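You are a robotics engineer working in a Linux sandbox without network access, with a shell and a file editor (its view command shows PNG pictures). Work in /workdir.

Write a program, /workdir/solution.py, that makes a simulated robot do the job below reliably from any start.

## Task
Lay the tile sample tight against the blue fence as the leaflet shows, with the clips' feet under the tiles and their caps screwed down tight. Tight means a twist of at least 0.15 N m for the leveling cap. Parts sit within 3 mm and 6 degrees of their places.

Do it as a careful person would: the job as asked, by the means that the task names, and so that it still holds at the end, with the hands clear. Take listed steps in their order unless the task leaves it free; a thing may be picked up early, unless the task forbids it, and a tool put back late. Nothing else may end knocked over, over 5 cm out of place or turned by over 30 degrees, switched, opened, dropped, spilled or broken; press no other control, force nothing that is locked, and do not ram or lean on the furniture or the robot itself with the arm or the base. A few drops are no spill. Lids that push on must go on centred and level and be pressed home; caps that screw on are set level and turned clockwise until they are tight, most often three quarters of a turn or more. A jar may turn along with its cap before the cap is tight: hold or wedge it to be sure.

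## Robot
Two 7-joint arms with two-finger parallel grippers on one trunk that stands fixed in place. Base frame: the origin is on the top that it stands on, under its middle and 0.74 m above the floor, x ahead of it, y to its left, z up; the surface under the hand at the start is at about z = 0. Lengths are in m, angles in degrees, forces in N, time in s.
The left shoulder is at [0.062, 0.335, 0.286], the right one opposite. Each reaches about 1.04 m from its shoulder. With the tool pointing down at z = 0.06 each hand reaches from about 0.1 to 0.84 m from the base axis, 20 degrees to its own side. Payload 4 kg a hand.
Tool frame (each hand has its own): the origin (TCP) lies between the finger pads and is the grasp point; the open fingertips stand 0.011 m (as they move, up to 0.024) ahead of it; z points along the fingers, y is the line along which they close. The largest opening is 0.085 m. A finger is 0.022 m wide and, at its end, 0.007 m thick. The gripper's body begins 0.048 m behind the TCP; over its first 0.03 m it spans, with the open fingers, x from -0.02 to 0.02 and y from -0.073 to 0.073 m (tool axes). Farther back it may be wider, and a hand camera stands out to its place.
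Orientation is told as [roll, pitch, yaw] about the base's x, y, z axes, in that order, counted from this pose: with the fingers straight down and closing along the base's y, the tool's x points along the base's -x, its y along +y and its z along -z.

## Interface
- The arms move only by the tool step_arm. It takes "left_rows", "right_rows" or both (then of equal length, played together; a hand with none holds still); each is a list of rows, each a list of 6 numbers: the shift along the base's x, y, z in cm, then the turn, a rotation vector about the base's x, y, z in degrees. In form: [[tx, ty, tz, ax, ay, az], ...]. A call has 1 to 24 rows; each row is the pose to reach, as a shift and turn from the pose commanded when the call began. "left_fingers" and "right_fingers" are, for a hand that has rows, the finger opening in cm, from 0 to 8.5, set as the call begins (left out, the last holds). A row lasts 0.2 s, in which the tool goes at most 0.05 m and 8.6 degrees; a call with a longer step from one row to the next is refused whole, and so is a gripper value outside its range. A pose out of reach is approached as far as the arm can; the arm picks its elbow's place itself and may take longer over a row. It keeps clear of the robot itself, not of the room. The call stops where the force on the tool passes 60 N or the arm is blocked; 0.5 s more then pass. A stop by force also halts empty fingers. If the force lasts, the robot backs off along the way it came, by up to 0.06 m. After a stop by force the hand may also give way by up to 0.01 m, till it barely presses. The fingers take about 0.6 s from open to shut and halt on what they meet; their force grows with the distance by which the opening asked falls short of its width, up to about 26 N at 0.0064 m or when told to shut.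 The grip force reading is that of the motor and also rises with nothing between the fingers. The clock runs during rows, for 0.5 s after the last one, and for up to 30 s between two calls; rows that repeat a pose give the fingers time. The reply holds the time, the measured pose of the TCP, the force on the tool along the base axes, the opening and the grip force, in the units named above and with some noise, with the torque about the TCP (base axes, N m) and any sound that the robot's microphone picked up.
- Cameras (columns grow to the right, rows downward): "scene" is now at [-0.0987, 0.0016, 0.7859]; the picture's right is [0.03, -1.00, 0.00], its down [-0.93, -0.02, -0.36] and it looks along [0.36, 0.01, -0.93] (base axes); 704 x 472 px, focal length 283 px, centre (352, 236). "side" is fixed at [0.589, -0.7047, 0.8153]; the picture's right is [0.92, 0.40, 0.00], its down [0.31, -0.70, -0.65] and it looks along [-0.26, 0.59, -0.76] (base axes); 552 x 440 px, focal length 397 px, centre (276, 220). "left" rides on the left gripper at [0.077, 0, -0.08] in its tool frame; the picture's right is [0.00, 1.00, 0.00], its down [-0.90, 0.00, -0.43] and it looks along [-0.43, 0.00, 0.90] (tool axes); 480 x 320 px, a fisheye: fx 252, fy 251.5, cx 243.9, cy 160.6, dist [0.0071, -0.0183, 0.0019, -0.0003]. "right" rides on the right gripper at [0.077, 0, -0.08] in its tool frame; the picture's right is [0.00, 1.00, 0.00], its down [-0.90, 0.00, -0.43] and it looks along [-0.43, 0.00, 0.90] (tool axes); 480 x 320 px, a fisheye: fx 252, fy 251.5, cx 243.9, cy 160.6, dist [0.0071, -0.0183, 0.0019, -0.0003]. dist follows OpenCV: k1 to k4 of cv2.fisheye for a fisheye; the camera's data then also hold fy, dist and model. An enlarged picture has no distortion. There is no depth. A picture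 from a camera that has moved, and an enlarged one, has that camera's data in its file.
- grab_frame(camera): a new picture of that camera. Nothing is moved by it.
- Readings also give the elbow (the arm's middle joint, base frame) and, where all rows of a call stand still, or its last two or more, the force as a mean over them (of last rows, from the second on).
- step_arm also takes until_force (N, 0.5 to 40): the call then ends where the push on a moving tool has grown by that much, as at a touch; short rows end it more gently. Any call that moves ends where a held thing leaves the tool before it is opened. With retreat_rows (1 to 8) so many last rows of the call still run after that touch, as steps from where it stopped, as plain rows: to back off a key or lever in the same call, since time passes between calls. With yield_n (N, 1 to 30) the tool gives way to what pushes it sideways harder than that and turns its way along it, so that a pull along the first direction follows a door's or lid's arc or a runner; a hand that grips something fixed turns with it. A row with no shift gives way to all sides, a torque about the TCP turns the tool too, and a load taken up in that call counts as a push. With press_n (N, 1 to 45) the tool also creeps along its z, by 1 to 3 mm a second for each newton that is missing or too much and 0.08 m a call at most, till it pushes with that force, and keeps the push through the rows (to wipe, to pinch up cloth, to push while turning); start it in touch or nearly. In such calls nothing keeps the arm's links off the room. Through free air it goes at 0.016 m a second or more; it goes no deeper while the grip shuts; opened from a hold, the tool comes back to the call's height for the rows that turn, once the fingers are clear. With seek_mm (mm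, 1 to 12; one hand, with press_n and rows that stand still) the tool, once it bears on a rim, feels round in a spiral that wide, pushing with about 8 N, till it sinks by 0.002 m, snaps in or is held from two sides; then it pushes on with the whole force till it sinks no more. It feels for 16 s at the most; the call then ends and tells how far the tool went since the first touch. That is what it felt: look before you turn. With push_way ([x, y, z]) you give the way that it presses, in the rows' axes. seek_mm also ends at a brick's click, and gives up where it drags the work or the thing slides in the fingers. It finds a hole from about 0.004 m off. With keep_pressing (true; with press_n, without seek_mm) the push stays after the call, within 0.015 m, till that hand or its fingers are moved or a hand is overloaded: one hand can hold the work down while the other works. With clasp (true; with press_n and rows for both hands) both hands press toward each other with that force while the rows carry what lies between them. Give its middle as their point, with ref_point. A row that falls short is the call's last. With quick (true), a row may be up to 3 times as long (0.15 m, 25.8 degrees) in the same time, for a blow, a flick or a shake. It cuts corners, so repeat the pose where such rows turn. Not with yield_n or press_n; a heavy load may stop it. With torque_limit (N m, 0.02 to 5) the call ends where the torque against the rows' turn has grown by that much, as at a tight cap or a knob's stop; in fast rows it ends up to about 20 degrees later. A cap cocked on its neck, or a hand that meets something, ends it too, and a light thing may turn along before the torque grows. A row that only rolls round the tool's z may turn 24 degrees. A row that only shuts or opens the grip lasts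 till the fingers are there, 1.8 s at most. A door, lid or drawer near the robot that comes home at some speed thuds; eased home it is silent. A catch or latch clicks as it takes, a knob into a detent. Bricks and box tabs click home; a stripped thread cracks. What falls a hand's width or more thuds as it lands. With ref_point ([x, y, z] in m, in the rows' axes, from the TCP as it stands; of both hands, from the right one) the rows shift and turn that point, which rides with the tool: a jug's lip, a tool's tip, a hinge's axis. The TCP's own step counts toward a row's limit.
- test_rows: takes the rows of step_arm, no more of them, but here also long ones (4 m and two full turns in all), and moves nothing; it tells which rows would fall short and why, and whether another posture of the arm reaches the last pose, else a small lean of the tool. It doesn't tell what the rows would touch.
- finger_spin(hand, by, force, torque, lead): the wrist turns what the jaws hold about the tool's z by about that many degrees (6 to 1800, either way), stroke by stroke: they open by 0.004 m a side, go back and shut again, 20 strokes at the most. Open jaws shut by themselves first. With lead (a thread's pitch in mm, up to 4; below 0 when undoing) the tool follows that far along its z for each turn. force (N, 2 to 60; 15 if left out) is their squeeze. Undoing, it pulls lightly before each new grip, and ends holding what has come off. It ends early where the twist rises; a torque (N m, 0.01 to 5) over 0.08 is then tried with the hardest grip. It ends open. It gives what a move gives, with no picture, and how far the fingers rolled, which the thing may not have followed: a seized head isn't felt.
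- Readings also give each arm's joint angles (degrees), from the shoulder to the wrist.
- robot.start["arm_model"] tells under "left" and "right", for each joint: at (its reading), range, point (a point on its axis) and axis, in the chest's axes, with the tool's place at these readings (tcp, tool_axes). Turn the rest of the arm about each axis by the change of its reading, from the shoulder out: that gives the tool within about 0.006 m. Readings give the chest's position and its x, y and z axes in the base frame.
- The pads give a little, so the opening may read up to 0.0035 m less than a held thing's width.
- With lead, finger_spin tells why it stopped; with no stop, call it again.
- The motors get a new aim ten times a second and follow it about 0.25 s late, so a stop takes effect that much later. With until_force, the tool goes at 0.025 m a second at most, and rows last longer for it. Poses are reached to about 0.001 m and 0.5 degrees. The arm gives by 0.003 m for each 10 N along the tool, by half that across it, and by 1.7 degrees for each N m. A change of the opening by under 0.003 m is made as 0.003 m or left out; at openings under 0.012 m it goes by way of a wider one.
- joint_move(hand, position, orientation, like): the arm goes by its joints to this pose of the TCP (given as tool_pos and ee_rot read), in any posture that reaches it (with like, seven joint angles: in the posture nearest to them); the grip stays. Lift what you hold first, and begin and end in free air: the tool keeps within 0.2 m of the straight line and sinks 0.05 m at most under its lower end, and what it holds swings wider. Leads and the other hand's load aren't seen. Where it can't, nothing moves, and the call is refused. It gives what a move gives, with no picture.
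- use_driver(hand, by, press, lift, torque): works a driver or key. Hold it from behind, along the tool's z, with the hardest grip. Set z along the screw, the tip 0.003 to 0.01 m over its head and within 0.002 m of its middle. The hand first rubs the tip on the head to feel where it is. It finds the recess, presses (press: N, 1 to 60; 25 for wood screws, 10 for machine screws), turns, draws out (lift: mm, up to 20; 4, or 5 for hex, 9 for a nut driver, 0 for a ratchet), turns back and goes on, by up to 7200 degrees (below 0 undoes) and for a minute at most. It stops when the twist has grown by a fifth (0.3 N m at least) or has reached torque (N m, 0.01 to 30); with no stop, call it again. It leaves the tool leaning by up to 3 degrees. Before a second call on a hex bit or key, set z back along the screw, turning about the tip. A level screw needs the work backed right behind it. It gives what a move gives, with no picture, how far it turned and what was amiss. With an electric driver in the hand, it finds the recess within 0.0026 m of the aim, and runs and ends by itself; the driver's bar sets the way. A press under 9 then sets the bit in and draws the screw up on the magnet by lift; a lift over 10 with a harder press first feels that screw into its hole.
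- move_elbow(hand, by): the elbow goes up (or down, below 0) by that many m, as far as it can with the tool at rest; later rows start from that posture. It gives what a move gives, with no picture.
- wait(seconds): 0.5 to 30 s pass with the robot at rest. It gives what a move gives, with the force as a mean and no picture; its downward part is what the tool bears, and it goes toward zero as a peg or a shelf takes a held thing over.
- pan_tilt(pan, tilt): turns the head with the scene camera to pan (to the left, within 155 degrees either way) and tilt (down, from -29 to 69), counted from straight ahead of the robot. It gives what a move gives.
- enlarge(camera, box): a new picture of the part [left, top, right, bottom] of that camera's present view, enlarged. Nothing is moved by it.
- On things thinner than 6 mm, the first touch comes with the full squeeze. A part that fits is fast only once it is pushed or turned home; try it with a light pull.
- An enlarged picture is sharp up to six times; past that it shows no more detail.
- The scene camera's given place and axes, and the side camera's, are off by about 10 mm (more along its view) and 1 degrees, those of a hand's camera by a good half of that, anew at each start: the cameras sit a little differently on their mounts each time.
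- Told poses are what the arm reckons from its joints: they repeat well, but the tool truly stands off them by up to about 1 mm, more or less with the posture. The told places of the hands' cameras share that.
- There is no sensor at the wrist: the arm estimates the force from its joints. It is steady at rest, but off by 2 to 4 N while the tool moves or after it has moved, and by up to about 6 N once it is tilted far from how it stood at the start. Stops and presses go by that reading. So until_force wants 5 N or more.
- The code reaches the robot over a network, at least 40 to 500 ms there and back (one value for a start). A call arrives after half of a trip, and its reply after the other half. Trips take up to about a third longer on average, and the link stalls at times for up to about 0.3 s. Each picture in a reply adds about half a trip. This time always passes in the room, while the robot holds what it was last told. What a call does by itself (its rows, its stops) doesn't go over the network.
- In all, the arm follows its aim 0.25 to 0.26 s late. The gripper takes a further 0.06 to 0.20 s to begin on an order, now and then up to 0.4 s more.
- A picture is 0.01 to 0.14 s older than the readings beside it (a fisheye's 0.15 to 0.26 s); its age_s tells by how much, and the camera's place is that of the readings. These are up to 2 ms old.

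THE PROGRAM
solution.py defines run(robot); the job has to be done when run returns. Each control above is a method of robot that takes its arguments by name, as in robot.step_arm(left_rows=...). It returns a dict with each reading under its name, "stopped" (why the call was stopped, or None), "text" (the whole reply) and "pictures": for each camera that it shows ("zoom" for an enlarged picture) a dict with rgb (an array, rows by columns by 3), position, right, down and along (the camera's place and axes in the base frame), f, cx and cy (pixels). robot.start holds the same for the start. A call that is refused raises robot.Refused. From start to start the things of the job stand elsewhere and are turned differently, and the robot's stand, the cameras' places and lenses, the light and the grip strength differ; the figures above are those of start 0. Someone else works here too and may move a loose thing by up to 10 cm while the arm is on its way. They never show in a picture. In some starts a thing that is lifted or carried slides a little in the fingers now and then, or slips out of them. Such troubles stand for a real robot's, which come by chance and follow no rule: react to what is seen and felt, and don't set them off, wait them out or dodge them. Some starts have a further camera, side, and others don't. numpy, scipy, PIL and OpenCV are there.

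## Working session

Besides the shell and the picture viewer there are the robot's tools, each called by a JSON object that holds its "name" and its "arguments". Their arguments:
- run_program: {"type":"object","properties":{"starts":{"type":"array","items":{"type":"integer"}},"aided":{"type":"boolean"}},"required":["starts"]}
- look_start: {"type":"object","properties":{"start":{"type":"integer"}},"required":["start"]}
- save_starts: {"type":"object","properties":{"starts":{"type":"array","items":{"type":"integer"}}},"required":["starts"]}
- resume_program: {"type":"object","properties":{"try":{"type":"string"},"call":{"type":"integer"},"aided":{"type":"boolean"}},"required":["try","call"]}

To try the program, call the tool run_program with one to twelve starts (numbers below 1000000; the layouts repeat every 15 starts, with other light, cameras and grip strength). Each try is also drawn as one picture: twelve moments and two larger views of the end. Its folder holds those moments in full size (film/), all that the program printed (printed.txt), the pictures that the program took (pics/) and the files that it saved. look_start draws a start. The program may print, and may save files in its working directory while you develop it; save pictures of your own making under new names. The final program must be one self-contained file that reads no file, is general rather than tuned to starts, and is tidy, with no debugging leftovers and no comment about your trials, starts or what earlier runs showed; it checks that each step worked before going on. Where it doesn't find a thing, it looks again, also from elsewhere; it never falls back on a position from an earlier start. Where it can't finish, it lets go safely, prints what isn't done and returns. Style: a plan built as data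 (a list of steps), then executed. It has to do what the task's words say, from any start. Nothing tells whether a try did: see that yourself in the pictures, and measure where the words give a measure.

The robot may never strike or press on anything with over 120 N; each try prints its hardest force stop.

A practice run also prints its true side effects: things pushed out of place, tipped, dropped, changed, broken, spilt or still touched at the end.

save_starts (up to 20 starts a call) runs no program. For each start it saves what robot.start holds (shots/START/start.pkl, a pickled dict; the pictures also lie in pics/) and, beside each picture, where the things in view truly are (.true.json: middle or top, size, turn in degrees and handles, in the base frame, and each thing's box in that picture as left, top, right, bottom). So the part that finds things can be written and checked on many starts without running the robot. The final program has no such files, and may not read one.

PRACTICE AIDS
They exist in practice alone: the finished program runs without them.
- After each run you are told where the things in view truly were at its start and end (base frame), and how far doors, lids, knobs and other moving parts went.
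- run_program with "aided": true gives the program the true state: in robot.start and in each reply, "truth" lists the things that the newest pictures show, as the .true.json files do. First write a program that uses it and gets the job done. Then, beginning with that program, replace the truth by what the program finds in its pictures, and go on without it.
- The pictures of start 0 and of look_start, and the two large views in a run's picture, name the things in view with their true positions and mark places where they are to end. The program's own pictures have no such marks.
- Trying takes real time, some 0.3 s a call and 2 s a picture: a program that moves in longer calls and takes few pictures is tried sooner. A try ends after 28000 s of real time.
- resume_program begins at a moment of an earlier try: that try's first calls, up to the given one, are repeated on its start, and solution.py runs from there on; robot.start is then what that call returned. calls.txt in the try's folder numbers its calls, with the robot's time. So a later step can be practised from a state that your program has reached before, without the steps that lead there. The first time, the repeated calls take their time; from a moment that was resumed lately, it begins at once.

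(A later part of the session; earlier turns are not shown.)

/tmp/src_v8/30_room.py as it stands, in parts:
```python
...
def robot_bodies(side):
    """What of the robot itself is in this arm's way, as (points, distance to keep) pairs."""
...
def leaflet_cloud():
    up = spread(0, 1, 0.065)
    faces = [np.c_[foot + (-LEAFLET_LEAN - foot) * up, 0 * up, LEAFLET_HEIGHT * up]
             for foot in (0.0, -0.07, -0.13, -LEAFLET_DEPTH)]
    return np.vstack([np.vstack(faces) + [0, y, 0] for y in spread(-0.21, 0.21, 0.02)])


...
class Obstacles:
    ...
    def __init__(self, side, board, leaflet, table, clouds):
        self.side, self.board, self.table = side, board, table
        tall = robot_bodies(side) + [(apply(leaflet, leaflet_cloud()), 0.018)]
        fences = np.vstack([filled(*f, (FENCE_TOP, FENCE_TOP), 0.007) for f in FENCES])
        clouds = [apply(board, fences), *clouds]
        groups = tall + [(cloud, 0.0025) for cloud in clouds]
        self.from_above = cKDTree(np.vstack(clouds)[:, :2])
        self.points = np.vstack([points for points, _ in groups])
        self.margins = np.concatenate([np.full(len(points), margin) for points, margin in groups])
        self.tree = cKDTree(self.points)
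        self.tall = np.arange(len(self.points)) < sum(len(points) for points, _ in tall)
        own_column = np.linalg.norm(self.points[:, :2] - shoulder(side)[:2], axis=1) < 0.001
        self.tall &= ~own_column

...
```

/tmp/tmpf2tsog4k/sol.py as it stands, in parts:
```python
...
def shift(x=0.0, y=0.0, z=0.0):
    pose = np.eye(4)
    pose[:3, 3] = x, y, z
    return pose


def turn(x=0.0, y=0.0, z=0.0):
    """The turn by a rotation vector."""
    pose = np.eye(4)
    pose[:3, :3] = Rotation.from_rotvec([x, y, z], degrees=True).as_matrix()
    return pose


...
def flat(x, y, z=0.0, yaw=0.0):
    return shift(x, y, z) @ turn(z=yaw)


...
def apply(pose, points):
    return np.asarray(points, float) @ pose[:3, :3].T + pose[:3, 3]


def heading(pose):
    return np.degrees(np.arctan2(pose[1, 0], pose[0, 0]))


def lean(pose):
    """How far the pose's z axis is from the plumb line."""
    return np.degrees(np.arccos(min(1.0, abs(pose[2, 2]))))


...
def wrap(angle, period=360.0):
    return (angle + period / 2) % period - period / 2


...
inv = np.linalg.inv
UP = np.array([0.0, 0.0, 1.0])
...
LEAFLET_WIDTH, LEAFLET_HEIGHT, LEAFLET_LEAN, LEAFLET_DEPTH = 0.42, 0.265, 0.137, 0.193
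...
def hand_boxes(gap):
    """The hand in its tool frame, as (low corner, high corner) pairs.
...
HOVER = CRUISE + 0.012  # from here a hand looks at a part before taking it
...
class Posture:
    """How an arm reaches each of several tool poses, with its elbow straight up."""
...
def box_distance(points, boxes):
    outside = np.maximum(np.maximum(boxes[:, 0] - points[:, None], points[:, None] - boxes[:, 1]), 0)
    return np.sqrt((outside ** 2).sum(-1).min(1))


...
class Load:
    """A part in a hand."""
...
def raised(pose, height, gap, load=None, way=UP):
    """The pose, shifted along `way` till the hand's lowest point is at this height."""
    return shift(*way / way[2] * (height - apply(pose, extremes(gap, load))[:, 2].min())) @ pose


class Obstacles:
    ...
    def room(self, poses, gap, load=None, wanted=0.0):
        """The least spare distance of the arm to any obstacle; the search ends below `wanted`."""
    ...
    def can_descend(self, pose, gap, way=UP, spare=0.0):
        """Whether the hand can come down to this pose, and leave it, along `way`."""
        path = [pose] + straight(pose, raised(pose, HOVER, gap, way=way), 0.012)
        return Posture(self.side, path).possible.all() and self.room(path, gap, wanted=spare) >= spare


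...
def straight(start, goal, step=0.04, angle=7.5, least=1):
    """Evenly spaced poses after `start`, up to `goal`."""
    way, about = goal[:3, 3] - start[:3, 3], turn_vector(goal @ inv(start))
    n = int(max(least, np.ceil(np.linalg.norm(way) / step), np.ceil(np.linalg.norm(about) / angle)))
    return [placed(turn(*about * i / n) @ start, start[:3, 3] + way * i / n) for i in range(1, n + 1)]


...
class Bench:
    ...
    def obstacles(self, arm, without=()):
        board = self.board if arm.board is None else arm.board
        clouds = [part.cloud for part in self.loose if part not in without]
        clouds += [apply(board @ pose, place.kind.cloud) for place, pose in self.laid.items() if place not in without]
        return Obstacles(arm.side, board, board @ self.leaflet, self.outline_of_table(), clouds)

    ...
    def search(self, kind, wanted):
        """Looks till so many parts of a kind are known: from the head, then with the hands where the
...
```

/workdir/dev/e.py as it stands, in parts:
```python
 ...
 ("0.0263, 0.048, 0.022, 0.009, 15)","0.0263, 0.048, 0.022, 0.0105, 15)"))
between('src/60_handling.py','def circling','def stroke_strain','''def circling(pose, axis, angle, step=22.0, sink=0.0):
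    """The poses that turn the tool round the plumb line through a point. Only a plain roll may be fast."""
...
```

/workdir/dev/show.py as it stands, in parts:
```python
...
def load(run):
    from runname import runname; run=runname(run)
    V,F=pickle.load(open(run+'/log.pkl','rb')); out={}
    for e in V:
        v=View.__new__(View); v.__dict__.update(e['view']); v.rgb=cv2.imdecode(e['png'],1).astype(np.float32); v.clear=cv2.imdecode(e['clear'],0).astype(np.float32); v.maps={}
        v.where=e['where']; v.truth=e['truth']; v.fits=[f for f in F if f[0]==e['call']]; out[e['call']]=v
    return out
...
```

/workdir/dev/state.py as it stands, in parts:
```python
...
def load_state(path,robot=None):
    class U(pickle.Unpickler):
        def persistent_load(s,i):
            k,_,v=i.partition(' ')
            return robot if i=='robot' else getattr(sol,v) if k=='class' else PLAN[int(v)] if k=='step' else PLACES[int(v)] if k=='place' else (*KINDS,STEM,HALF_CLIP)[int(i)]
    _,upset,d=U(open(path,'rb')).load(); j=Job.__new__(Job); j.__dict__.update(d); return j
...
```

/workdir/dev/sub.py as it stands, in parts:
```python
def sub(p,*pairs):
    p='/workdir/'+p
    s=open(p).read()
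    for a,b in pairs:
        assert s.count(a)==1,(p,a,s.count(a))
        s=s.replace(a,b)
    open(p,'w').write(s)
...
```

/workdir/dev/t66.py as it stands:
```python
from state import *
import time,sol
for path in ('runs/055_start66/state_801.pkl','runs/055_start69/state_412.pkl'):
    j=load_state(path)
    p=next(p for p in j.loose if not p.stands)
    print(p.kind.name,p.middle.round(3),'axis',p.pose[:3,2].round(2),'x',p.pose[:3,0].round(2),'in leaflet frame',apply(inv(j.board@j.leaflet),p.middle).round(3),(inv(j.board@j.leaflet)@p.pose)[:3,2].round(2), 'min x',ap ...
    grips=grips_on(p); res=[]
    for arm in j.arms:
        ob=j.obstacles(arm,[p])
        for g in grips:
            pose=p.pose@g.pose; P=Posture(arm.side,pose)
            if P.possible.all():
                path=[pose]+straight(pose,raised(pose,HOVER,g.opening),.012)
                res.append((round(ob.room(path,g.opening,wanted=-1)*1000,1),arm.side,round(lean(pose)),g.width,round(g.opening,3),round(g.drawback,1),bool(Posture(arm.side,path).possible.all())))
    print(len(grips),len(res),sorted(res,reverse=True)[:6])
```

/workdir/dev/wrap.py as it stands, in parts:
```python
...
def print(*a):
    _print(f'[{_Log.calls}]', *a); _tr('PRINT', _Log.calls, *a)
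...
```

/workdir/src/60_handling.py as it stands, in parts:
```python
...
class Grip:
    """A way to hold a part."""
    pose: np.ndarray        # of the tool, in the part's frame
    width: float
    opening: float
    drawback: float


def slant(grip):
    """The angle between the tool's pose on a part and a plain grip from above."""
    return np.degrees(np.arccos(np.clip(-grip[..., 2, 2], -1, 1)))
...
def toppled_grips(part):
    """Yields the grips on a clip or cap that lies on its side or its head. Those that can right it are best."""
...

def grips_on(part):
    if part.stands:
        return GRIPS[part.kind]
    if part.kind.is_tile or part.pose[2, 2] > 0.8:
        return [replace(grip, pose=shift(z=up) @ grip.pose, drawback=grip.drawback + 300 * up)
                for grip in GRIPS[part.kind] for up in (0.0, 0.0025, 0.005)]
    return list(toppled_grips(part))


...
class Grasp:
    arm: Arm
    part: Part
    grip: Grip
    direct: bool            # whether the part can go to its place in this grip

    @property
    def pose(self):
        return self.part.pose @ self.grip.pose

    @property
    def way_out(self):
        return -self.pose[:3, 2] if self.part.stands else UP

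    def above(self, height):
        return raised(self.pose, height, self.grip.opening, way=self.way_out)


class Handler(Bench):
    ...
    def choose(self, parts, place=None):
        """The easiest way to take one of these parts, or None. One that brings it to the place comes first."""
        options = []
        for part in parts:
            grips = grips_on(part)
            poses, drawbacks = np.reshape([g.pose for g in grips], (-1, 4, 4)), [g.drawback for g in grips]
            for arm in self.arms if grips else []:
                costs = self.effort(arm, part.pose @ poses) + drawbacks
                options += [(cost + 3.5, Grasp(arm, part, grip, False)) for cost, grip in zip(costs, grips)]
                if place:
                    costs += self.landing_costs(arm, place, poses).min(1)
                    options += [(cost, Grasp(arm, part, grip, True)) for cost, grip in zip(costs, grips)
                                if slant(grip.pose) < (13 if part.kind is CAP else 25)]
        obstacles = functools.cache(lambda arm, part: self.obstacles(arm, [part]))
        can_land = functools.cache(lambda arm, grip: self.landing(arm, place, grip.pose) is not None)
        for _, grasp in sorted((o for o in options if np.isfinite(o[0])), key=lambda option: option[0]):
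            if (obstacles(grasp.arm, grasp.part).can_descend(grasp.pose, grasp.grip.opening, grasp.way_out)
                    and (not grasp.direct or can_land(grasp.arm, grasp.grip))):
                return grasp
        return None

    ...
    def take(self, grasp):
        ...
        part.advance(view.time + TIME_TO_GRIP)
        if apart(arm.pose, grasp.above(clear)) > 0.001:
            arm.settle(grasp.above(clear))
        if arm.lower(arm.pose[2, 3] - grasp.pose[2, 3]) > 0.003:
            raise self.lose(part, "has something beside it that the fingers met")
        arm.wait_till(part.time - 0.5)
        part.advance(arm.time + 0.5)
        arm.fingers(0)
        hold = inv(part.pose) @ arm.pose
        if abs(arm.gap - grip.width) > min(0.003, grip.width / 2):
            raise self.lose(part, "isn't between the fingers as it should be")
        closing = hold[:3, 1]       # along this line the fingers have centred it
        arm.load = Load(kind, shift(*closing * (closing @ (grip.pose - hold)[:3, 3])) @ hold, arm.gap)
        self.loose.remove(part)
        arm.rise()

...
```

```bash
cd /workdir && cp -r src /tmp/src_v8b && cat dev/state.py dev/sub.py && sed -n 1,60p dev/regress.py && cat build.sh && grep -n "def find_leaflet" -A45 src/20_vision.py
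```

```text
from lib import *
import sol
def load_state(path,robot=None):
    class U(pickle.Unpickler):
        def persistent_load(s,i):
            k,_,v=i.partition(' ')
            return robot if i=='robot' else getattr(sol,v) if k=='class' else PLAN[int(v)] if k=='step' else PLACES[int(v)] if k=='place' else (*KINDS,STEM,HALF_CLIP)[int(i)]
    _,upset,d=U(open(path,'rb')).load(); j=Job.__new__(Job); j.__dict__.update(d); return j
def view_from(job,path,gap=.085):
    pic=json.load(open(path+'.json')); pic['rgb']=cv2.imread(path+'.png')[:,:,::-1].copy()
    arm=job.arms[0] if 'left' in path else job.arms[1]
    T=View.told_pose(pic)@inv(arm.camera)
    v=View(pic,T,T@arm.camera).correct(arm.mount); v.set_table_colour(arm.table_colour)
    return arm,v.hide([apply(T,corners(b)) for b in hand_boxes(gap)[:BOXES_IN_SIGHT]])
def sub(p,*pairs):
    p='/workdir/'+p
    s=open(p).read()
    for a,b in pairs:
        assert s.count(a)==1,(p,a,s.count(a))
        s=s.replace(a,b)
    open(p,'w').write(s)
def between(p,a,b,new):
    p='/workdir/'+p
    s=open(p).read(); assert s.count(a)==1,(a,s.count(a)); i=s.index(a); j=s.index(b,i) if b else len(s)
    open(p,'w').write(s[:i]+new+s[j:])
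# re-runs the logged fits with the present code
from show import *
import collections
KN={'short green floor tile':GREEN,'long cream floor tile':CREAM,'leveling clip':CLIP,'leveling cap':CAP}
st=collections.defaultdict(list)
for run in sys.argv[2:]:
    for c,v in load(run).items():
        w=v.where.split('>'); w=next((x for x in ('inspect_tiles','take','carry','look','overview','reach_cap','set_clip') if x in w),w[-1])
        for _,k,p0,p1,ag,si,a,kw in v.fits:
            kind=KS[k]
            if sys.argv[1] not in kind.name or not v.truth: continue
            r=fit([v],kind,p0,*a,**kw); m=apply(r.pose,kind.middle)
            T=[t for t in v.truth if t['name'] in KN and KN[t['name']].name==kind.name]
            e=min([np.linalg.norm((t['centre']-m)[:2]) for t in T],default=9)
            ok=e<(.004 if w!='overview' else .008)
            st[w,kind.name,ok].append((r.agreement,r.good))
            if (ok and w not in('look','overview') and r.agreement<min(.7,ag-.1)) or (not ok and r.good and e<.1 and abs(apply(r.pose,kind.middle)[2]-min(T,key=lambda t:np.linalg.norm(t['centre']-m))['centre'][2])<.008): print(run,c,w,kind.name,'ok' if ok else 'FALSE',round(e*1000,1),'was %.2f now %.2f sight %.2f'%(ag,r.agreement,r.in_sight))
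for k in sorted(st): a=np.array(st[k]); print(k,len(a),'good %.2f'%a[:,1].mean(),np.percentile(a[:,0],[0,5,25,50,95]).round(2))
#!/bin/bash
# build.sh final | [INJECT="{'cap':2}"] build.sh [resume_run|- call|- [stop_step]]
cd /workdir
cat src/*.py > solution.py
if [ "$1" != final ]; then
  cat dev/wrap.py >> solution.py
  if [ -n "$1" ] && [ "$1" != - ]; then sed -i "s/^RESUME = None/RESUME = ('$1', $2)/" solution.py; grep "^===== .* call $2 " runs/$1/trace.txt; fi
  if [ -n "$3" ]; then sed -i "s/^STOP_AT = None/STOP_AT = $3/" solution.py; fi
  if [ -n "$INJECT" ]; then sed -i "s/^INJECT = None/INJECT = $INJECT/" solution.py; fi
fi
python3 -c "import ast;ast.parse(open('solution.py').read())"
478:def find_leaflet(view, board):
479-    """The leaflet's pose: where the table shows just outside its outline and not inside it."""
480-    def border(margin):
481-        up = np.linspace(0.05, 0.5, 10)
482-        sides = [np.c_[-LEAFLET_LEAN * up, np.full(10, s * (LEAFLET_WIDTH / 2 + margin)), LEAFLET_HEIGHT * up]
483-                 for s in (-1, 1)]
484-        return np.vstack(sides + [box([margin], np.linspace(-0.2, 0.2, 20), [0.0])])
485-
486-    places = apply(board, filled((-0.25, -0.02), (-0.15, 0.40), (0, 0), 0.006))
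487-    best = (-np.inf, None)
488-    for yaw in heading(board) + np.arange(-45, 46, 1.5):
489-        outer, inner = (view.read(view.likeness("table"),
490-                                  view.project(places[:, None] + apply(turn(z=yaw), border(m)))).mean(1)
491-                        for m in (0.007, -0.007))
492-        score = outer - inner
493-        if score.max() > best[0]:
494-            best = (score.max(), flat(*places[score.argmax()], yaw))
495-    return best[1]
496-
497-
498-def guess_tiles(view, kind, middle, half):
499-    top = TopView(view, middle, half, kind.size[2])
500-    rectangle = tuple((-s / 2, s / 2) for s in kind.size[:2])
501-    found = top.match(kind.colour, [rectangle], np.arange(0, 180, 5), 0.5)
502-    return [[flat(x, y, 0, yaw)] for x, y, yaw in itertools.islice(found, 6)]
503-
504-
505-def colour_spots(view, kind, z):
506-    """Yields the middle, taken to be at the height z, and the area of each patch of a kind's colour."""
507-    mask = (view.likeness(kind.colour) * view.clear > 0.5).astype(np.uint8)
508-    mask = cv2.morphologyEx(mask, cv2.MORPH_OPEN if kind.is_tile else cv2.MORPH_CLOSE, np.ones((3, 3), np.uint8))
509-    _, _, stats, middles = cv2.connectedComponentsWithStats(mask)
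510-    for area, pixel in zip(stats[1:, cv2.CC_STAT_AREA], middles[1:]):
511-        point = view.on_plane(pixel, z)
512-        yield point, area * view.scale(point) ** 2
513-
514-
515-def guess_small_parts(view, kind):
516-    return [[flat(*point[:2], 0, yaw) for yaw in np.arange(0, kind.period, 30)]
517-            for point, area in colour_spots(view, kind, 0.011) if 0.0003 < area < 0.003]
518-
519-
520-def find_lying(view, kind, point):
521-    """Fits a clip or cap that lies on its side on the table, near a point."""
522-    def on_spot(pose):
523-        pixels = np.argwhere(view.silhouette(Part(kind, pose).bodies))[:, ::-1]
```

```bash
cd /workdir && ls runs | tail -30; ls runs/055_start66 | head -20; python3 - <<'E'
import json,glob
f=sorted(glob.glob('shots/200/*/*.true.json')+glob.glob('shots/200/*.true.json'))
print(f[:3])
d=json.load(open([x for x in f if 'scene' in x][0]))
for t in (d if isinstance(d,list) else d['things']): 
    if 'leaf' in t['name'] or 'fence' in t['name'] or 'board' in t['name']: print(t)
E
```

```text
046_start246
046_start251
046_start49
047_start300
047_start301
047_start302
047_start303
047_start304
048_start305
048_start306
048_start307
048_start308
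048_start309
049_start307
050_start307
051_start60
051_start61
051_start62
051_start63
051_start64
051_start65
052_start63
053_start63
054_start63
055_start66
055_start67
055_start68
055_start69
055_start70
055_start71
calls.txt
film
film.png
log.pkl
pics
printed.txt
solution.py
state_0.pkl
state_101.pkl
state_134.pkl
state_156.pkl
state_184.pkl
state_225.pkl
state_238.pkl
state_267.pkl
state_270.pkl
state_282.pkl
state_285.pkl
state_307.pkl
state_325.pkl
['shots/200/pics/000_left.true.json', 'shots/200/pics/000_right.true.json', 'shots/200/pics/000_scene.true.json']
{'name': 'tile leaflet', 'centre': [0.572, 0.092, 0.133], 'size': [0.42, 0.193, 0.265], 'yaw': -77.0, 'tilt': 0, 'foot_top_z': [0.0, 0.265], 'box': [305, 69, 494, 196]}
```

```bash
cd /workdir && cat dev/wrap.py | head -120; cat dev/lib.py | head -40
```

```text
# ======================= development wrapper =======================
import pickle, copyreg, traceback, time, io
RESUME = None
STOP_AT = None
INJECT = None
_KN = {'short green floor tile': 'green tile', 'long cream floor tile': 'cream tile', 'leveling clip': 'clip', 'leveling cap': 'cap'}
def _kind(i): return (*KINDS, STEM, HALF_CLIP)[i]
copyreg.pickle(Kind, lambda k: (_kind, ([x is k for x in (*KINDS, STEM, HALF_CLIP)].index(True),)))
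class _Log:
    views = []; fits = []; truth = None; f = None; calls = 0; t = 0
def _where():
    return '>'.join(f.name for f in traceback.extract_stack() if f.name not in ('run', 'call', '_where', '<module>', 'carry_out', 'play', '<lambda>', 'main', '_fit', '<genexpr>', '_init', 'work', '_recover', '_examine', '_take', '_screwlog', '_fing', '_insp') and 'solution' in f.filename)
def _tr(*a):
    _Log.f.write(' '.join(str(x) for x in a) + '\n'); _Log.f.flush()
class Spy:
    def __init__(s, robot): s.robot = robot; s.start = robot.start; s.Refused = robot.Refused
    def __getattr__(s, name):
        def call(**kw):
            try: r = getattr(s.robot, name)(**kw)
            except s.Refused as e:
                _tr('REFUSED', name, _where(), e); raise
            _Log.calls += 1; _Log.t = r.get('time_s', _Log.t)
            if r.get('truth'): _Log.truth = r['truth']
            h = 'left' if 'left_rows' in kw or kw.get('hand') == 'left' else 'right'
            o = {k: v for k, v in kw.items() if not k.endswith('_rows')}
            if name == 'test_rows':
                if 'every row' not in r['text']: _tr(_Log.calls, name, h, _where(), r['text'][:300].replace('\n', ' '))
            elif h + '_tool_pos' in r and name != 'pan_tilt':
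                _tr(_Log.calls, f'{_Log.t:.0f}s', h[0].upper(), _where().replace('>_follow', ''), len(kw.get(h + '_rows', [])), o or '', r[h + '_tool_pos'], r[h + '_ee_rot'], 'F', r[h + '_force'], 'Tz', r[h + '_torque'][2], 'g', r[h + '_finger_gap'], 'q', np.round(r[h + '_joint angles']).astype(int).tolist(), r['stopped'] or '', [l for l in r['text'].split('\n') if 'sound' in l.lower() or 'thud' in l or 'click' in l or 'crack' in l] or '')
            else: _tr(_Log.calls, name, _where(), o)
            return r
        return call
_init0 = View.__init__
def _init(self, picture, *a):
    _init0(self, picture, *a); self.call = _Log.calls
    if picture is not getattr(_Log, 'lens', None) and not any(picture is x for x in _Log.lenses):
        _pack(_Log.views[:-6]); _Log.views.append(dict(call=_Log.calls, where=_where(), view=self, truth=_Log.truth, png=cv2.imencode('.png', picture['rgb'])[1]))
View.__init__ = _init
_fit0 = fit
def fit(views, kind, pose, *a, **k):
    r = _fit0(views, kind, pose, *a, **k); w = _where()
    if ('find_parts' not in w or r.good) and 'checked' not in w and 'find_lying' not in w:
        _Log.fits.append((views[0].call, (*KINDS, STEM, HALF_CLIP).index(kind), pose, r.pose, r.agreement, r.in_sight, a, k))
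    if 'find_parts' not in w and 'locate' not in w and 'find_lying' not in w:
        m = apply(r.pose, kind.middle); e = ''
        T = [t for t in (_Log.truth or []) if _KN.get(t['name']) == kind.name]
        if T:
            t = min(T, key=lambda t: np.linalg.norm(t['centre'] - m)); e = f"err {np.round((m - t['centre']) * 1000, 1).tolist()} yaw {wrap(heading(r.pose) - t['yaw'] - 90, 180):.1f} tilt {lean(r.pose):.1f}/{t['tilt']}"
        _tr('    fit', kind.name, f'agree {r.agreement:.2f} sight {r.in_sight:.2f} moved', np.round((m - apply(pose, kind.middle)) * 1000, 1).tolist(), np.round(turn_vector(r.pose @ inv(pose)), 1).tolist(), e)
    return r
def _pack(views):
    for e in views:
        if not isinstance(e['view'], dict):
            v = e['view']; e['view'] = {k: x for k, x in v.__dict__.items() if k not in ('rgb', 'maps', 'clear')}; e['clear'] = cv2.imencode('.png', v.clear.astype(np.uint8))[1]
def _flush():
    _pack(_Log.views)
    pickle.dump((_Log.views, _Log.fits), open('log.pkl', 'wb'))
class _P(pickle.Pickler):
    def persistent_id(s, o):
        if isinstance(o, Spy): return 'robot'
        if isinstance(o, Kind): return str((*KINDS, STEM, HALF_CLIP).index(o))
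        if isinstance(o, Step): return 'step ' + str(PLAN.index(o))
        if isinstance(o, Place): return 'place ' + str(PLACES.index(o))
        if isinstance(o, type) and o.__name__ in globals() and globals()[o.__name__] is o and o.__module__ == Kind.__module__: return 'class ' + o.__name__
def _save(job, text, upset):
    with open(f'state_{_Log.calls}.pkl', 'wb') as f: _P(f).dump((_Log.calls, upset, job.__dict__))
    _tr(f'===== {text} call {_Log.calls} t {_Log.t:.0f} real {time.time() - _Log.t0:.0f}')
def _show(p): return (p.kind.name[:2], np.round(p.middle, 3).tolist(), *([] if p.stands else [round(np.degrees(np.arccos(np.clip(p.pose[2, 2], -1, 1))))]))
_carry0 = carry_out
def carry_out(job, step):
    n = PLAN.index(step); _Log.job = job
    if _Log.upset: _Log.upset = False; raise Setback('resumed')
    _save(job, f'step {n} {step.text}', False)
    if n == STOP_AT: raise SystemExit
    try: return _carry0(job, step)
    finally:
        _tr('   laid', [(p.kind.name[:2], np.round(((v - p.pose)[:3, 3]) * 1000, 1).tolist(), round(float(wrap(heading(v), p.kind.period)), 1)) for p, v in job.laid.items()][-(13 if n > 9 else 2):], 'loose', [_show(p) for p in job.loose])
        if n == 0: _tr('   boards', [(np.round(a.board[:2, 3], 4).tolist(), round(heading(a.board), 2), np.round(a.mount[:3, 3], 4).tolist(), np.round(turn_vector(a.mount), 2).tolist(), a.table_colour.tolist()) for a in job.arms if a.board is not None])
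_screw0 = Job.screw
def _screwlog(job, arm, place, angle, step, **k):
    r = _screw0(job, arm, place, angle, step, **k); _Log.held = arm.twist if angle < 4 else None; return r
Job.screw = _screwlog
_fing0 = Arm.fingers
def _fing(arm, gap):
    _fing0(arm, gap)
    if getattr(_Log, 'held', None) is not None: _Log.twists = getattr(_Log, 'twists', []) + [round(_Log.held - arm.twist, 2)]; _Log.held = None
Arm.fingers = _fing
_insp0 = Job.inspect_cap
def _insp(job, arm, place):
    if getattr(_Log, 'twists', None): print('twists', _Log.twists); _Log.twists = []
    return _insp0(job, arm, place)
Job.inspect_cap = _insp
_rec0 = Job.recover
def _recover(job):
    _Log.job = job; _save(job, 'recover', True); _rec0(job)
Job.recover = _recover
_ex0 = Bench.examine
def _examine(job, kind, point):
    before, laid = list(job.loose), set(job.laid); _ex0(job, kind, point)
    T = [t for t in (_Log.truth or []) if _KN.get(t['name']) == kind.name]
    t = min(T, key=lambda t: np.linalg.norm(t['centre'] - point), default=None)
    _tr('EXAMINED', _Log.calls, kind.name, np.round(point, 3).tolist(), [_show(p) for p in job.loose if p not in before], [('laid', PLACES.index(p)) for p in job.laid if p not in laid], 'truth', t and (t['centre'], t['tilt']))
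Bench.examine = _examine
_take0 = Handler.take
def _take(job, g):
    _tr('TAKE', _Log.calls, g.arm.side, _show(g.part), f'lean {lean(g.pose):.0f} slant {slant(g.grip.pose):.0f} width {g.grip.width} opening {g.grip.opening:.3f} direct {g.direct}'); _take0(job, g)
Handler.take = _take
_follow0 = Arm.follow
def _follow(arm, path, gap=None):
    w = _where(); R = _Log.rng; key = arm.load and (arm.load.kind.name, len(_Log.job.laid))
    if INJECT and arm.load and w.endswith('travel>_follow') and 'put_aside' not in w and _Log.drops[key] < INJECT.get(arm.load.kind.name, 0) and R.random() < .75:
        _Log.drops[key] += 1
        k = len(path) - 1 - int(len(path) * R.random() ** 2 * .7); tile = arm.load.kind.is_tile
        _follow0(arm, path[:k + 1]); ob = _Log.job.obstacles(arm)
        for _ in range(30):
            goal = shift(*R.normal(0, .025, 2), .008) @ placed(turn(z=R.normal(0, 20)) @ arm.pose, arm.pose[:3, 3]) @ turn(*R.normal(0, 2.5 if tile else 12, 2), 0)
            p = straight(arm.pose, goal, .02)
            if Posture(arm.side, p).is_smooth() and ob.room(p, arm.gap + .012, arm.load, -1) > .004: arm.glide(goal); break
import sys,glob,pickle,json,numpy as np,cv2
sys.path.insert(0,'/workdir/dev')
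from mont import mont,lab
from truth import truth
src=''.join(open(f).read() for f in sorted(glob.glob('/workdir/src/[0-8]*.py')))
import os,tempfile; _d=tempfile.mkdtemp(); open(_d+'/sol.py','w').write(src); sys.path.insert(0,_d)
from sol import *
def tool(r,h):
    T=shift(*r[h+'_tool_pos']); T[:3,:3]=Rotation.from_euler('xyz',r[h+'_ee_rot'],degrees=True).as_matrix(); return T@DOWN
def draw(im,view,kind,pose,col=(255,0,255),k=1):
    p,_=outline(view,kind.pieces,pose,.004 if kind.is_tile else .002)
    for q in (view.project(apply(pose,p))+.5)*k-.5: cv2.circle(im,(int(np.clip(q[0],-99,9999)*8),int(np.clip(q[1],-99,9999)*8)),6,col,-1,cv2.LINE_AA,3)
def big(view,k=1): return cv2.resize(view.rgb.astype(np.uint8)[:,:,::-1].copy(),None,fx=k,fy=k,interpolation=cv2.INTER_CUBIC)
def mk(e,m=None):
    h=e['cam']; T=tool(e['r'],h); g=e['r'][h+'_finger_gap']; v=View(e['pic'],T)
    if m: v.correct(m[0]); v.table_colour=m[2]
    v.hide([apply(T,corners(b)) for b in hand_boxes(g)[:BOXES_IN_SIGHT]])
    return v
```

```bash
cd /workdir && cat > dev/leaf.py <<'E'
# error of the leaflet's front edge, from the saved start pictures
from lib import *
import glob
errs=[]
for d in sorted(glob.glob('shots/*')):
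    s=pickle.load(open(d+'/start.pkl','rb'))
    T=json.load(open(d+'/pics/000_scene.true.json'))
    T=T if isinstance(T,list) else T['things']
    t=next((t for t in T if 'leaflet' in t['name']),None)
    if t: print(d,t['centre'],t['yaw']); break
E
python3 dev/leaf.py; cat > /tmp/leaf2.py <<'E'
import sys; sys.path.insert(0,'/workdir/dev')
from state import *
import glob,re
for d in sorted(glob.glob('runs/0[345]*_start*')):
    fs=sorted(glob.glob(d+'/state_*.pkl'),key=lambda f:int(re.search(r'state_(\d+)',f)[1]))
    if len(fs)<3 or not os.path.exists(d+'/log.pkl'): continue
    try:
        views,_=pickle.load(open(d+'/log.pkl','rb'))
    except Exception as e:
        import __main__
        print(d,'log',e); continue
    t=next((t for v in views for t in (v['truth'] or []) if 'leaflet' in t['name']),None)
    if not t: continue
    out=[]
    for f in fs[1:2]+fs[-1:]:
        try: j=load_state(f)
        except Exception as e: out.append('x'); continue
        L=j.board@j.leaflet
        yaw=t['yaw']; yaw=heading(L)+wrap(yaw+90-heading(L),180)
        true=flat(*t['centre'][:2],0,yaw)@shift(LEAFLET_DEPTH/2)
        e=apply(inv(true)@L,[[0,-.21,0],[0,.21,0]])
        out.append(((e-[[0,-.21,0],[0,.21,0]])[:,:2]*1000).round(1).tolist())
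    print(d,out,flush=True)
E
timeout 500 python3 /tmp/leaf2.py 2>&1 | tail -50; sed -n 1,30p dev/show.py
```

```text
shots/0 [0.561, -0.084, 0.133] -86.0
runs/030_start7 [[[-8.5, -1.7], [1.3, -1.8]], [[-8.5, -1.7], [1.3, -1.8]]]
runs/030_start8 [[[2.9, -1.8], [-1.9, -1.8]], [[2.9, -1.8], [-1.9, -1.8]]]
runs/030_start9 [[[-6.9, 0.9], [0.7, 0.8]], [[-6.9, 0.9], [0.7, 0.8]]]
runs/031_start7 [[[-8.5, -1.7], [1.3, -1.8]], 'x']
runs/032_start11 [[[-3.8, -1.3], [-4.0, -1.3]], [[-3.8, -1.3], [-4.0, -1.3]]]
runs/032_start13 [[[-836.1, -494.1], [-418.4, -870.3]], [[-836.1, -494.1], [-418.4, -870.3]]]
runs/032_start14 [[[-5.5, -2.1], [-3.2, -2.1]], [[-5.5, -2.1], [-3.2, -2.1]]]
runs/033_start0 [[[-5.8, 1.7], [1.8, 1.7]], [[-5.8, 1.7], [1.8, 1.7]]]
runs/033_start10 [[[634.6, 834.2], [219.7, 479.5]], [[634.6, 834.2], [219.7, 479.5]]]
runs/033_start11 [[[-3.8, -1.2], [-3.7, -1.2]], [[-3.8, -1.2], [-3.7, -1.2]]]
runs/033_start13 [[[-836.1, -494.6], [-418.5, -869.8]], [[-836.1, -494.6], [-418.5, -869.8]]]
runs/033_start4 [[[-9.8, 1.3], [0.7, 1.2]], [[-9.8, 1.3], [0.7, 1.2]]]
runs/034_start7 [[[-8.5, -1.7], [1.3, -1.8]], [[-8.5, -1.7], [1.3, -1.8]]]
runs/035_start20 [[[-4.4, -3.8], [2.3, -3.9]], [[-4.4, -3.8], [2.3, -3.9]]]
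runs/035_start21 [[[655.4, 834.2], [236.6, 446.0]], [[655.4, 834.2], [236.6, 446.0]]]
runs/035_start23 [[[-3.2, -1.4], [-7.6, -1.4]], [[-3.2, -1.4], [-7.6, -1.4]]]
runs/035_start25 [[[640.7, 823.2], [227.7, 479.9]], [[640.7, 823.2], [227.7, 479.9]]]
runs/035_start26 [[[-3.6, -1.3], [-3.8, -1.3]], [[-3.6, -1.3], [-3.8, -1.3]]]
runs/039_start30 [[[-6.7, 0.8], [1.1, 0.8]], [[-6.7, 0.8], [1.1, 0.8]]]
runs/039_start31 [[[1.5, -2.5], [0.4, -2.5]], [[1.5, -2.5], [0.4, -2.5]]]
runs/039_start34 [[[-12.2, 2.3], [-0.7, 2.1]], [[-12.2, 2.3], [-0.7, 2.1]]]
runs/040_start37 [[[-9.9, -1.0], [1.1, -1.2]], [[-9.9, -1.0], [1.1, -1.2]]]
runs/040_start39 [[[5.8, 3.9], [3.7, 3.9]], [[5.8, 3.9], [3.7, 3.9]]]
runs/040_start42 [[[-1.6, -0.3], [-1.7, -0.3]], [[-1.6, -0.3], [-1.7, -0.3]]]
runs/040_start47 [[[667.1, 892.6], [248.4, 505.5]], [[667.1, 892.6], [248.4, 505.5]]]
runs/040_start48 [[[-8.1, -4.8], [1.5, -5.0]], [[-8.1, -4.8], [1.5, -5.0]]]
runs/042_start43 [[[-836.7, -493.2], [-419.0, -869.1]], [[-836.7, -493.2], [-419.0, -869.1]]]
runs/042_start44 [[[-1.5, -0.7], [2.6, -0.8]], [[-1.5, -0.7], [2.6, -0.8]]]
runs/042_start45 [[[-5.3, 0.9], [1.3, 0.9]], [[-5.3, 0.9], [1.3, 0.9]]]
runs/042_start46 [[[2.0, 4.4], [1.9, 4.4]], [[2.0, 4.4], [1.9, 4.4]]]
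runs/042_start49 [[[-9.7, -3.2], [1.8, -3.3]], [[-9.7, -3.2], [1.8, -3.3]]]
runs/046_start206 [[[2.3, -1.0], [2.5, -1.0]], [[2.3, -1.0], [2.5, -1.0]]]
runs/046_start241 [[[2.3, 4.6], [2.7, 4.6]], [[2.3, 4.6], [2.7, 4.6]]]
runs/046_start246 [[[654.8, 832.6], [236.2, 446.6]], [[654.8, 832.6], [236.2, 446.6]]]
runs/046_start251 [[[-3.5, -0.7], [-4.2, -0.7]], [[-3.5, -0.7], [-4.2, -0.7]]]
runs/046_start49 [[[-5.2, 2.3], [-5.6, 2.3]], [[-5.2, 2.3], [-5.6, 2.3]]]
runs/049_start307 [[[-8.8, -2.0], [1.2, -2.1]], [[-8.8, -2.0], [1.2, -2.1]]]
runs/050_start307 [[[-8.8, -2.0], [1.2, -2.1]], [[-8.8, -2.0], [1.2, -2.1]]]
runs/051_start60 [[[-0.2, 0.9], [-4.5, 0.9]], [[-0.2, 0.9], [-4.5, 0.9]]]
runs/051_start61 [[[2.2, 4.4], [2.4, 4.4]], [[2.2, 4.4], [2.4, 4.4]]]
runs/051_start62 [[[667.4, 892.1], [248.7, 505.2]], [[667.4, 892.1], [248.7, 505.2]]]
runs/051_start63 [[[-7.0, 2.2], [3.5, 2.1]], [[-6.3, -3.7], [4.1, -3.9]]]
runs/051_start64 [[[-3.9, 1.8], [-4.5, 1.8]], [[-3.9, 1.8], [-4.5, 1.8]]]
runs/051_start65 [[[-4.7, 4.5], [-7.6, 4.5]], [[-4.7, 4.5], [-7.6, 4.5]]]
runs/055_start66 [[[655.8, 834.1], [237.0, 446.3]], [[655.8, 834.1], [237.0, 446.3]]]
runs/055_start67 [[[-9.0, -0.7], [3.2, -0.8]], [[-9.0, -0.7], [3.2, -0.8]]]
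runs/055_start68 [[[-4.0, -1.2], [-7.4, -1.2]], [[-4.0, -1.2], [-7.4, -1.2]]]
runs/055_start69 [[[-6.2, -0.8], [0.4, -0.9]], [[-6.2, -0.8], [0.4, -0.9]]]
runs/055_start70 [[[635.7, 835.0], [220.7, 479.7]], [[635.7, 835.0], [220.7, 479.7]]]
runs/055_start71 [[[-3.7, -2.7], [-4.2, -2.7]], [[-9.1, -2.6], [1.2, -2.8]]]
from lib import *
def load(run):
    from runname import runname; run=runname(run)
    V,F=pickle.load(open(run+'/log.pkl','rb')); out={}
    for e in V:
        v=View.__new__(View); v.__dict__.update(e['view']); v.rgb=cv2.imdecode(e['png'],1).astype(np.float32); v.clear=cv2.imdecode(e['clear'],0).astype(np.float32); v.maps={}
        v.where=e['where']; v.truth=e['truth']; v.fits=[f for f in F if f[0]==e['call']]; out[e['call']]=v
    return out
KS=(*KINDS, STEM, HALF_CLIP)
def render(v,k=1,init=True):
    im=big(v,k); m=cv2.resize(v.clear,None,fx=k,fy=k)<.5; im[m]=(im[m]*.6+[40,0,0]).astype(np.uint8)
    for f in v.fits:
        if init: draw(im,v,KS[f[1]],f[2],(255,255,0),k)
        draw(im,v,KS[f[1]],f[3],k=k)
    return im
if __name__=='__main__':
    V=load(sys.argv[1])
    if len(sys.argv)<3:
        print([(c,v.where.split('>')[-3:-1]) for c,v in V.items()]); sys.exit()
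    sel=eval(sys.argv[2]) if sys.argv[2][0] in '[r(' else [c for c,v in V.items() if sys.argv[2] in v.where]
    mont([lab(render(V[c]),c) for c in sel if c in V],'/workdir/v/a.png',int(sys.argv[3]) if len(sys.argv)>3 else 3,int(sys.argv[4]) if len(sys.argv)>4 else None)
```

```bash
cd /workdir && python3 - <<'E'
import json,glob,sys
sys.path.insert(0,'dev')
for n in range(15):
    T=json.load(open(f'shots/{n}/pics/000_scene.true.json')); T=T if isinstance(T,list) else T['things']
    print(n,[(t['name'],t['centre'],t['yaw']) for t in T if 'leaf' in t['name'] or not any(k in t['name'] for k in('floor tile','leveling'))])
E
ls runs/055_start66/pics | head
```

```text
0 [('tile leaflet', [0.561, -0.084, 0.133], -86.0)]
1 [('tile leaflet', [0.588, 0.123, 0.133], -84.0)]
2 [('tile leaflet', [0.568, -0.004, 0.133], -140.0)]
3 [('tile leaflet', [0.59, -0.281, 0.133], -96.0)]
4 [('tile leaflet', [0.557, -0.097, 0.133], -102.0)]
5 [('tile leaflet', [0.572, 0.092, 0.133], -77.0)]
6 [('tile leaflet', [0.603, -0.053, 0.133], -141.0)]
7 [('tile leaflet', [0.569, 0.131, 0.133], -75.0)]
8 [('tile leaflet', [0.605, 0.239, 0.133], -86.0)]
9 [('tile leaflet', [0.57, -0.031, 0.133], -77.0)]
10 [('tile leaflet', [0.575, -0.061, 0.133], -145.0)]
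11 [('tile leaflet', [0.612, 0.105, 0.133], -96.0)]
12 [('tile leaflet', [0.59, 0.052, 0.133], -96.0)]
13 [('tile leaflet', [0.575, -0.021, 0.133], -130.0)]
14 [('tile leaflet', [0.576, 0.184, 0.133], -94.0)]
000_left.json
000_left.png
000_right.json
000_right.png
000_scene.json
000_scene.png
000_side.json
000_side.png
013_scene.json
013_scene.png
```

{"name": "look_start", "arguments": {"start": 66}}

```text
time_s: 0.0
left_tool_pos: [0.4871, 0.5818, 0.2826]
left_ee_rot: [0.1, -0.1, -0.2]
left_force: [0.0, 0.0, 0.0]
left_torque: [0.0, 0.0, 0.0]
left_finger_gap: 0.0851
left_finger_force: 0.0
left_joint angles: [-10.1, 28.6, 34.2, 77.1, -15.9, 78.9, -135.8]
left_elbow: [0.2599, 0.3722, 0.6541]
right_tool_pos: [0.3755, 0.0194, 0.2668]
right_ee_rot: [0.0, 0.0, 0.1]
right_force: [0.0, 0.0, 0.0]
right_torque: [0.0, 0.0, 0.0]
right_finger_gap: 0.0851
right_finger_force: 0.0
right_joint angles: [47.2, 24.0, -0.9, 83.4, 0.4, 72.6, 132.0]
right_elbow: [0.18, -0.2079, 0.67]
chest position: [0.0002, 0.0001, 0.2857]
chest axes: [[1.0, 0.0, 0.0], [0.0, 1.0, 0.0], [0.0, 0.0, 1.0]]
head pan, tilt: [16.8, 63.3]
pictures: runs/056_start66/pics/000_scene.png, runs/056_start66/pics/000_right.png, runs/056_start66/pics/000_left.png, runs/056_start66/pics/000_side.png
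```

View /workdir/runs/056_start66/pics/000_scene.png

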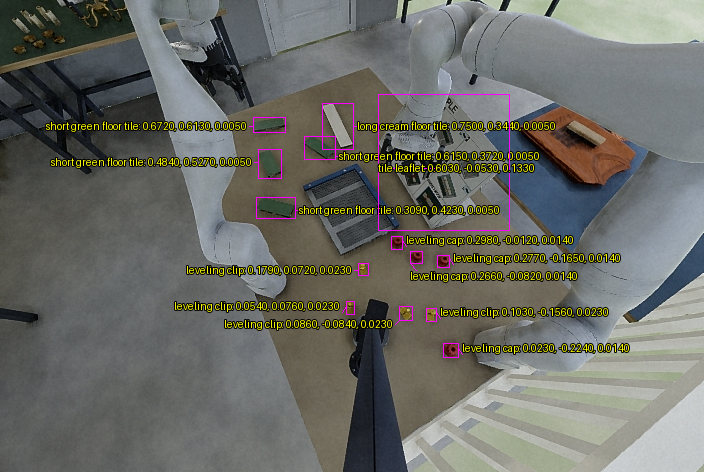

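```bash
cd /workdir && python3 - <<'E'
import sys; sys.path.insert(0,'/workdir/dev')
from state import *
j=load_state('runs/055_start66/state_801.pkl')
L=j.board@j.leaflet
print(j.board[:3,3],heading(j.board),L[:3,3],heading(L), apply(L,[-LEAFLET_DEPTH/2,0,0]))
V,_=pickle.load(open('runs/055_start66/log.pkl','rb'))
print([t for v in V[:2] for t in (v['truth'] or []) if 'leaflet' in t['name']])
E
```

```text
[0.53908955 0.20357766 0.        ] 135.11438201874284 [0.54021959 0.01758957 0.        ] 130.61438201874284 [ 0.60303769 -0.05566434  0.        ]
[{'name': 'shirt leaflet', 'centre': [0.609, -0.819, 0.133], 'size': [0.42, 0.193, 0.265], 'yaw': 135.0, 'tilt': 0, 'foot_top_z': [0.0, 0.265]}, {'name': 'shirt leaflet', 'centre': [0.609, -0.819, 0.133], 'size': [0.42, 0.193, 0.265], 'yaw': 135.0, 'tilt': 0, 'foot_top_z': [0.0, 0.265]}]
```

```bash
cd /workdir && python3 - <<'E'
import sys; sys.path.insert(0,'dev')
from sub import sub
sub('src/30_room.py',('''        tall = robot_bodies(side) + [(apply(leaflet, leaflet_cloud()), 0.018)]
''','''        sheet = apply(leaflet, leaflet_cloud())
        tall = robot_bodies(side) + [(sheet, np.minimum(0.018, 0.010 + sheet[:, 2] / 8))]
'''))
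E
python3 dev/t66.py
```

```text
cap [0.505 0.008 0.017] axis [-0.74 -0.65 -0.18] x [ 0.18 -0.46  0.87] in leaflet frame [0.016 0.033 0.017] [-0.01  0.98 -0.18] min x -0.0022880105138874396
480 634 [(np.float64(4.4), 'right', 57, 0.028, 0.039, np.float64(20.8), True), (np.float64(4.3), 'right', 57, 0.028, 0.048, np.float64(20.3), True), (np.float64(4.0), 'left', 19, 0.028, 0.048, np.float64(15.1), False), (np.float64(3.9), 'left', 26, 0.028, 0.048, np.float64(15.3), True), (np.float64(3.9), 'left', 26, 0.028, 0.048, np.float64(15.3), True), (np.float64(3.0), 'right', 49, 0.028, 0.039, np.float64(19.4), True)]
clip [0.087 0.014 0.011] axis [ 0.8  -0.53 -0.3 ] x [ 0.25 -0.16  0.95] in leaflet frame [ 0.369 -0.146  0.011] [-0.67  0.68 -0.3 ] min x 0.3503897411819684
360 556 [(np.float64(-11.5), 'left', 56, 0.0097, 0.021, np.float64(11.6), True), (np.float64(-11.6), 'left', 48, 0.0097, 0.021, np.float64(11.6), True), (np.float64(-12.0), 'right', 58, 0.0023, 0.022, np.float64(20.3), True), (np.float64(-12.0), 'right', 58, 0.0023, 0.022, np.float64(19.7), True), (np.float64(-12.0), 'right', 58, 0.0023, 0.022, np.float64(19.4), True), (np.float64(-12.0), 'right', 58, 0.0023, 0.013, np.float64(20.8), True)]
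```

```bash
cd /workdir && python3 - <<'E'
import sys; sys.path.insert(0,'dev')
from sub import sub
sub('src/60_handling.py',
('''    drawback: float


def slant''','''    drawback: float
    swing: float = 0.0      # how far the part turns about the plumb line as the fingers shut on it


def slant'''),
('''def grips_on(part):
    if part.stands:''','''def swung(pose, tool, angle):
    """The pose turned about the plumb line between a tool's fingertips."""
    pivot = apply(tool, [0, 0, 0.018])
    return shift(*pivot) @ turn(z=angle) @ shift(*-pivot) @ pose


def skewed_grips(part, grips):
    """Yields grips that aren't square to a lying part, for where there is no room for those that are."""
    for grip, angle in itertools.product(grips[::2], (18, -18, 36, -36)):
        tool, opening = part.pose @ grip.pose, grip.width + 0.028
        pose = inv(part.pose) @ swung(tool, tool, angle)
        if box_distance(apply(inv(pose), part.kind.cloud), hand_boxes(opening)).min() > 0.003:
            yield Grip(pose, grip.width, opening, grip.drawback + 20 + abs(angle), angle)


def grips_on(part):
    if part.stands:'''),
('''    return list(toppled_grips(part))
''','''    grips = list(toppled_grips(part))
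    return grips + list(skewed_grips(part, grips))
'''),
('''        hold = inv(part.pose) @ arm.pose
        if abs''','''        hold = inv(swung(part.pose, arm.pose, grip.swing)) @ arm.pose
        if abs'''),
('''        closing = hold[:3, 1]       # along this line the fingers have centred it
        arm.load = Load(kind, shift(*closing * (closing @ (grip.pose - hold)[:3, 3])) @ hold, arm.gap)
''','''        closing = hold[:3, 1]       # along this line the fingers have centred it
        arm.load = Load(kind, shift(*closing * (closing @ (square - hold)[:3, 3])) @ hold, arm.gap)
'''),
('''        hold = inv(swung(part.pose, arm.pose, grip.swing)) @ arm.pose
''','''        square, hold = (inv(swung(part.pose, tool, grip.swing)) @ tool for tool in (grasp.pose, arm.pose))
'''))
E
time python3 dev/t66.py; python3 dev/cover.py runs/055_start69/state_412.pkl 40;  python3 dev/cover.py runs/055_start66/state_801.pkl 40
```

```text
cap [0.505 0.008 0.017] axis [-0.74 -0.65 -0.18] x [ 0.18 -0.46  0.87] in leaflet frame [0.016 0.033 0.017] [-0.01  0.98 -0.18] min x -0.0022880105138874396
1362 2048 [(np.float64(4.4), 'right', 57, 0.028, 0.039, np.float64(20.8), True), (np.float64(4.3), 'right', 57, 0.028, 0.048, np.float64(20.3), True), (np.float64(4.0), 'left', 19, 0.028, 0.048, np.float64(15.1), False), (np.float64(3.9), 'left', 26, 0.028, 0.048, np.float64(15.3), True), (np.float64(3.9), 'left', 26, 0.028, 0.048, np.float64(15.3), True), (np.float64(3.0), 'right', 49, 0.028, 0.039, np.float64(19.4), True)]
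clip [0.087 0.014 0.011] axis [ 0.8  -0.53 -0.3 ] x [ 0.25 -0.16  0.95] in leaflet frame [ 0.369 -0.146  0.011] [-0.67  0.68 -0.3 ] min x 0.3503897411819684
948 1401 [(np.float64(-6.4), 'right', 48, 0.0097, 0.038, np.float64(67.1), True), (np.float64(-6.4), 'left', 48, 0.0097, 0.038, np.float64(67.1), True), (np.float64(-6.9), 'right', 56, 0.0097, 0.038, np.float64(67.2), True), (np.float64(-6.9), 'right', 48, 0.0097, 0.038, np.float64(66.5), True), (np.float64(-6.9), 'left', 48, 0.0097, 0.038, np.float64(66.5), True), (np.float64(-7.6), 'right', 56, 0.0097, 0.038, np.float64(66.6), True)]
clip 40 bad 3 [[-12, 0], [-4, 1], [31, 19]] 41
cap 40 bad 4 [[-11, -2], [29, -10], [32, 21], [33, 12]] 91
clip 40 bad 0 [] 37
cap 40 bad 0 [] 72
real	1m14.474s
user	1m4.185s
sys	0m10.416s
```

```bash
cd /workdir && cat > dev/t69.py <<'E'
from state import *
j=load_state('runs/055_start69/state_412.pkl')
p=next(p for p in j.loose if not p.stands)
grips=grips_on(p); res=[]
for arm in j.arms:
    ob=j.obstacles(arm,[p])
    for g in grips:
        pose=p.pose@g.pose
        if Posture(arm.side,pose).possible.all():
            path=[pose]+straight(pose,raised(pose,HOVER,g.opening,way=-pose[:3,2]),.012)
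            res.append((round(float(ob.room(path,g.opening,wanted=-1))*1000,1),round(float(ob.room([pose],g.opening,wanted=-1))*1000,1),arm.side,round(lean(pose)),g.width,round(g.opening,3),round(float(g.drawback),1),g.swing,bool(Posture(arm.side,path).possible.all())))
for r in sorted(res,reverse=True)[:8]: print(r)
for r in sorted([r for r in res if not r[-2]],reverse=True)[:8]: print(r)
E
python3 dev/t69.py
```

```text
(25.5, 25.5, 'right', 56, 0.0097, 0.038, 67.2, 36, True)
(24.9, 24.9, 'right', 56, 0.0097, 0.038, 66.6, 36, True)
(24.5, 24.5, 'right', 48, 0.0097, 0.038, 67.1, 36, True)
(24.5, 24.5, 'left', 48, 0.0097, 0.038, 67.1, 36, True)
(24.1, 24.1, 'right', 48, 0.0097, 0.038, 66.5, 36, True)
(24.1, 24.1, 'left', 48, 0.0097, 0.038, 66.5, 36, True)
(23.5, 23.5, 'right', 40, 0.0097, 0.038, 74.8, 36, True)
(23.5, 23.5, 'left', 40, 0.0097, 0.038, 74.8, 36, True)
(14.4, 14.4, 'left', 56, 0.0097, 0.021, 11.6, 0.0, True)
(13.9, 13.9, 'left', 56, 0.0097, 0.021, 11.0, 0.0, True)
(13.8, 13.8, 'left', 48, 0.0097, 0.021, 11.6, 0.0, True)
(13.5, 13.5, 'left', 48, 0.0097, 0.021, 10.9, 0.0, True)
(12.4, 12.4, 'left', 56, 0.0097, 0.03, 11.2, 0.0, True)
(11.8, 11.8, 'left', 56, 0.0097, 0.03, 10.6, 0.0, True)
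(11.7, 11.7, 'left', 48, 0.0097, 0.03, 11.1, 0.0, True)
(11.4, 11.4, 'left', 48, 0.0097, 0.03, 10.5, 0.0, True)
```

```bash
cd /workdir && cp src/60_handling.py /tmp/60_skew.py && cp /tmp/src_v8b/60_handling.py src/60_handling.py && cat > /tmp/way.py <<'E'
import sys; sys.path.insert(0,'dev')
from sub import sub
sub('src/60_handling.py',
('''    direct: bool            # whether the part can go to its place in this grip

    @property
    def pose(self):
        return self.part.pose @ self.grip.pose

    @property
    def way_out(self):
        return -self.pose[:3, 2] if self.part.stands else UP
''','''    direct: bool            # whether the part can go to its place in this grip
    way_out: np.ndarray = None

    @property
    def pose(self):
        return self.part.pose @ self.grip.pose
'''),
('''            if (obstacles(grasp.arm, grasp.part).can_descend(grasp.pose, grasp.grip.opening, grasp.way_out)
                    and (not grasp.direct or can_land(grasp.arm, grasp.grip))):
                return grasp
''','''            for way in [UP] * (not grasp.part.stands) + [-grasp.pose[:3, 2]]:
                if (obstacles(grasp.arm, grasp.part).can_descend(grasp.pose, grasp.grip.opening, way)
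                        and (not grasp.direct or can_land(grasp.arm, grasp.grip))):
                    return replace(grasp, way_out=way)
'''))
E
python3 /tmp/way.py; (python3 dev/cover.py runs/055_start69/state_412.pkl 40 > /tmp/c1.txt &  python3 dev/cover.py runs/055_start66/state_801.pkl 40 > /tmp/c2.txt; wait); cat /tmp/c1.txt /tmp/c2.txt; nproc
```

```text
clip 40 bad 3 [[-12, 0], [-4, 1], [31, 19]] 38
cap 40 bad 4 [[-11, -2], [29, -10], [29, -10], [33, 12]] 82
clip 40 bad 2 [[35, 26], [-13, 37]] 41
cap 40 bad 0 [] 80
2
```

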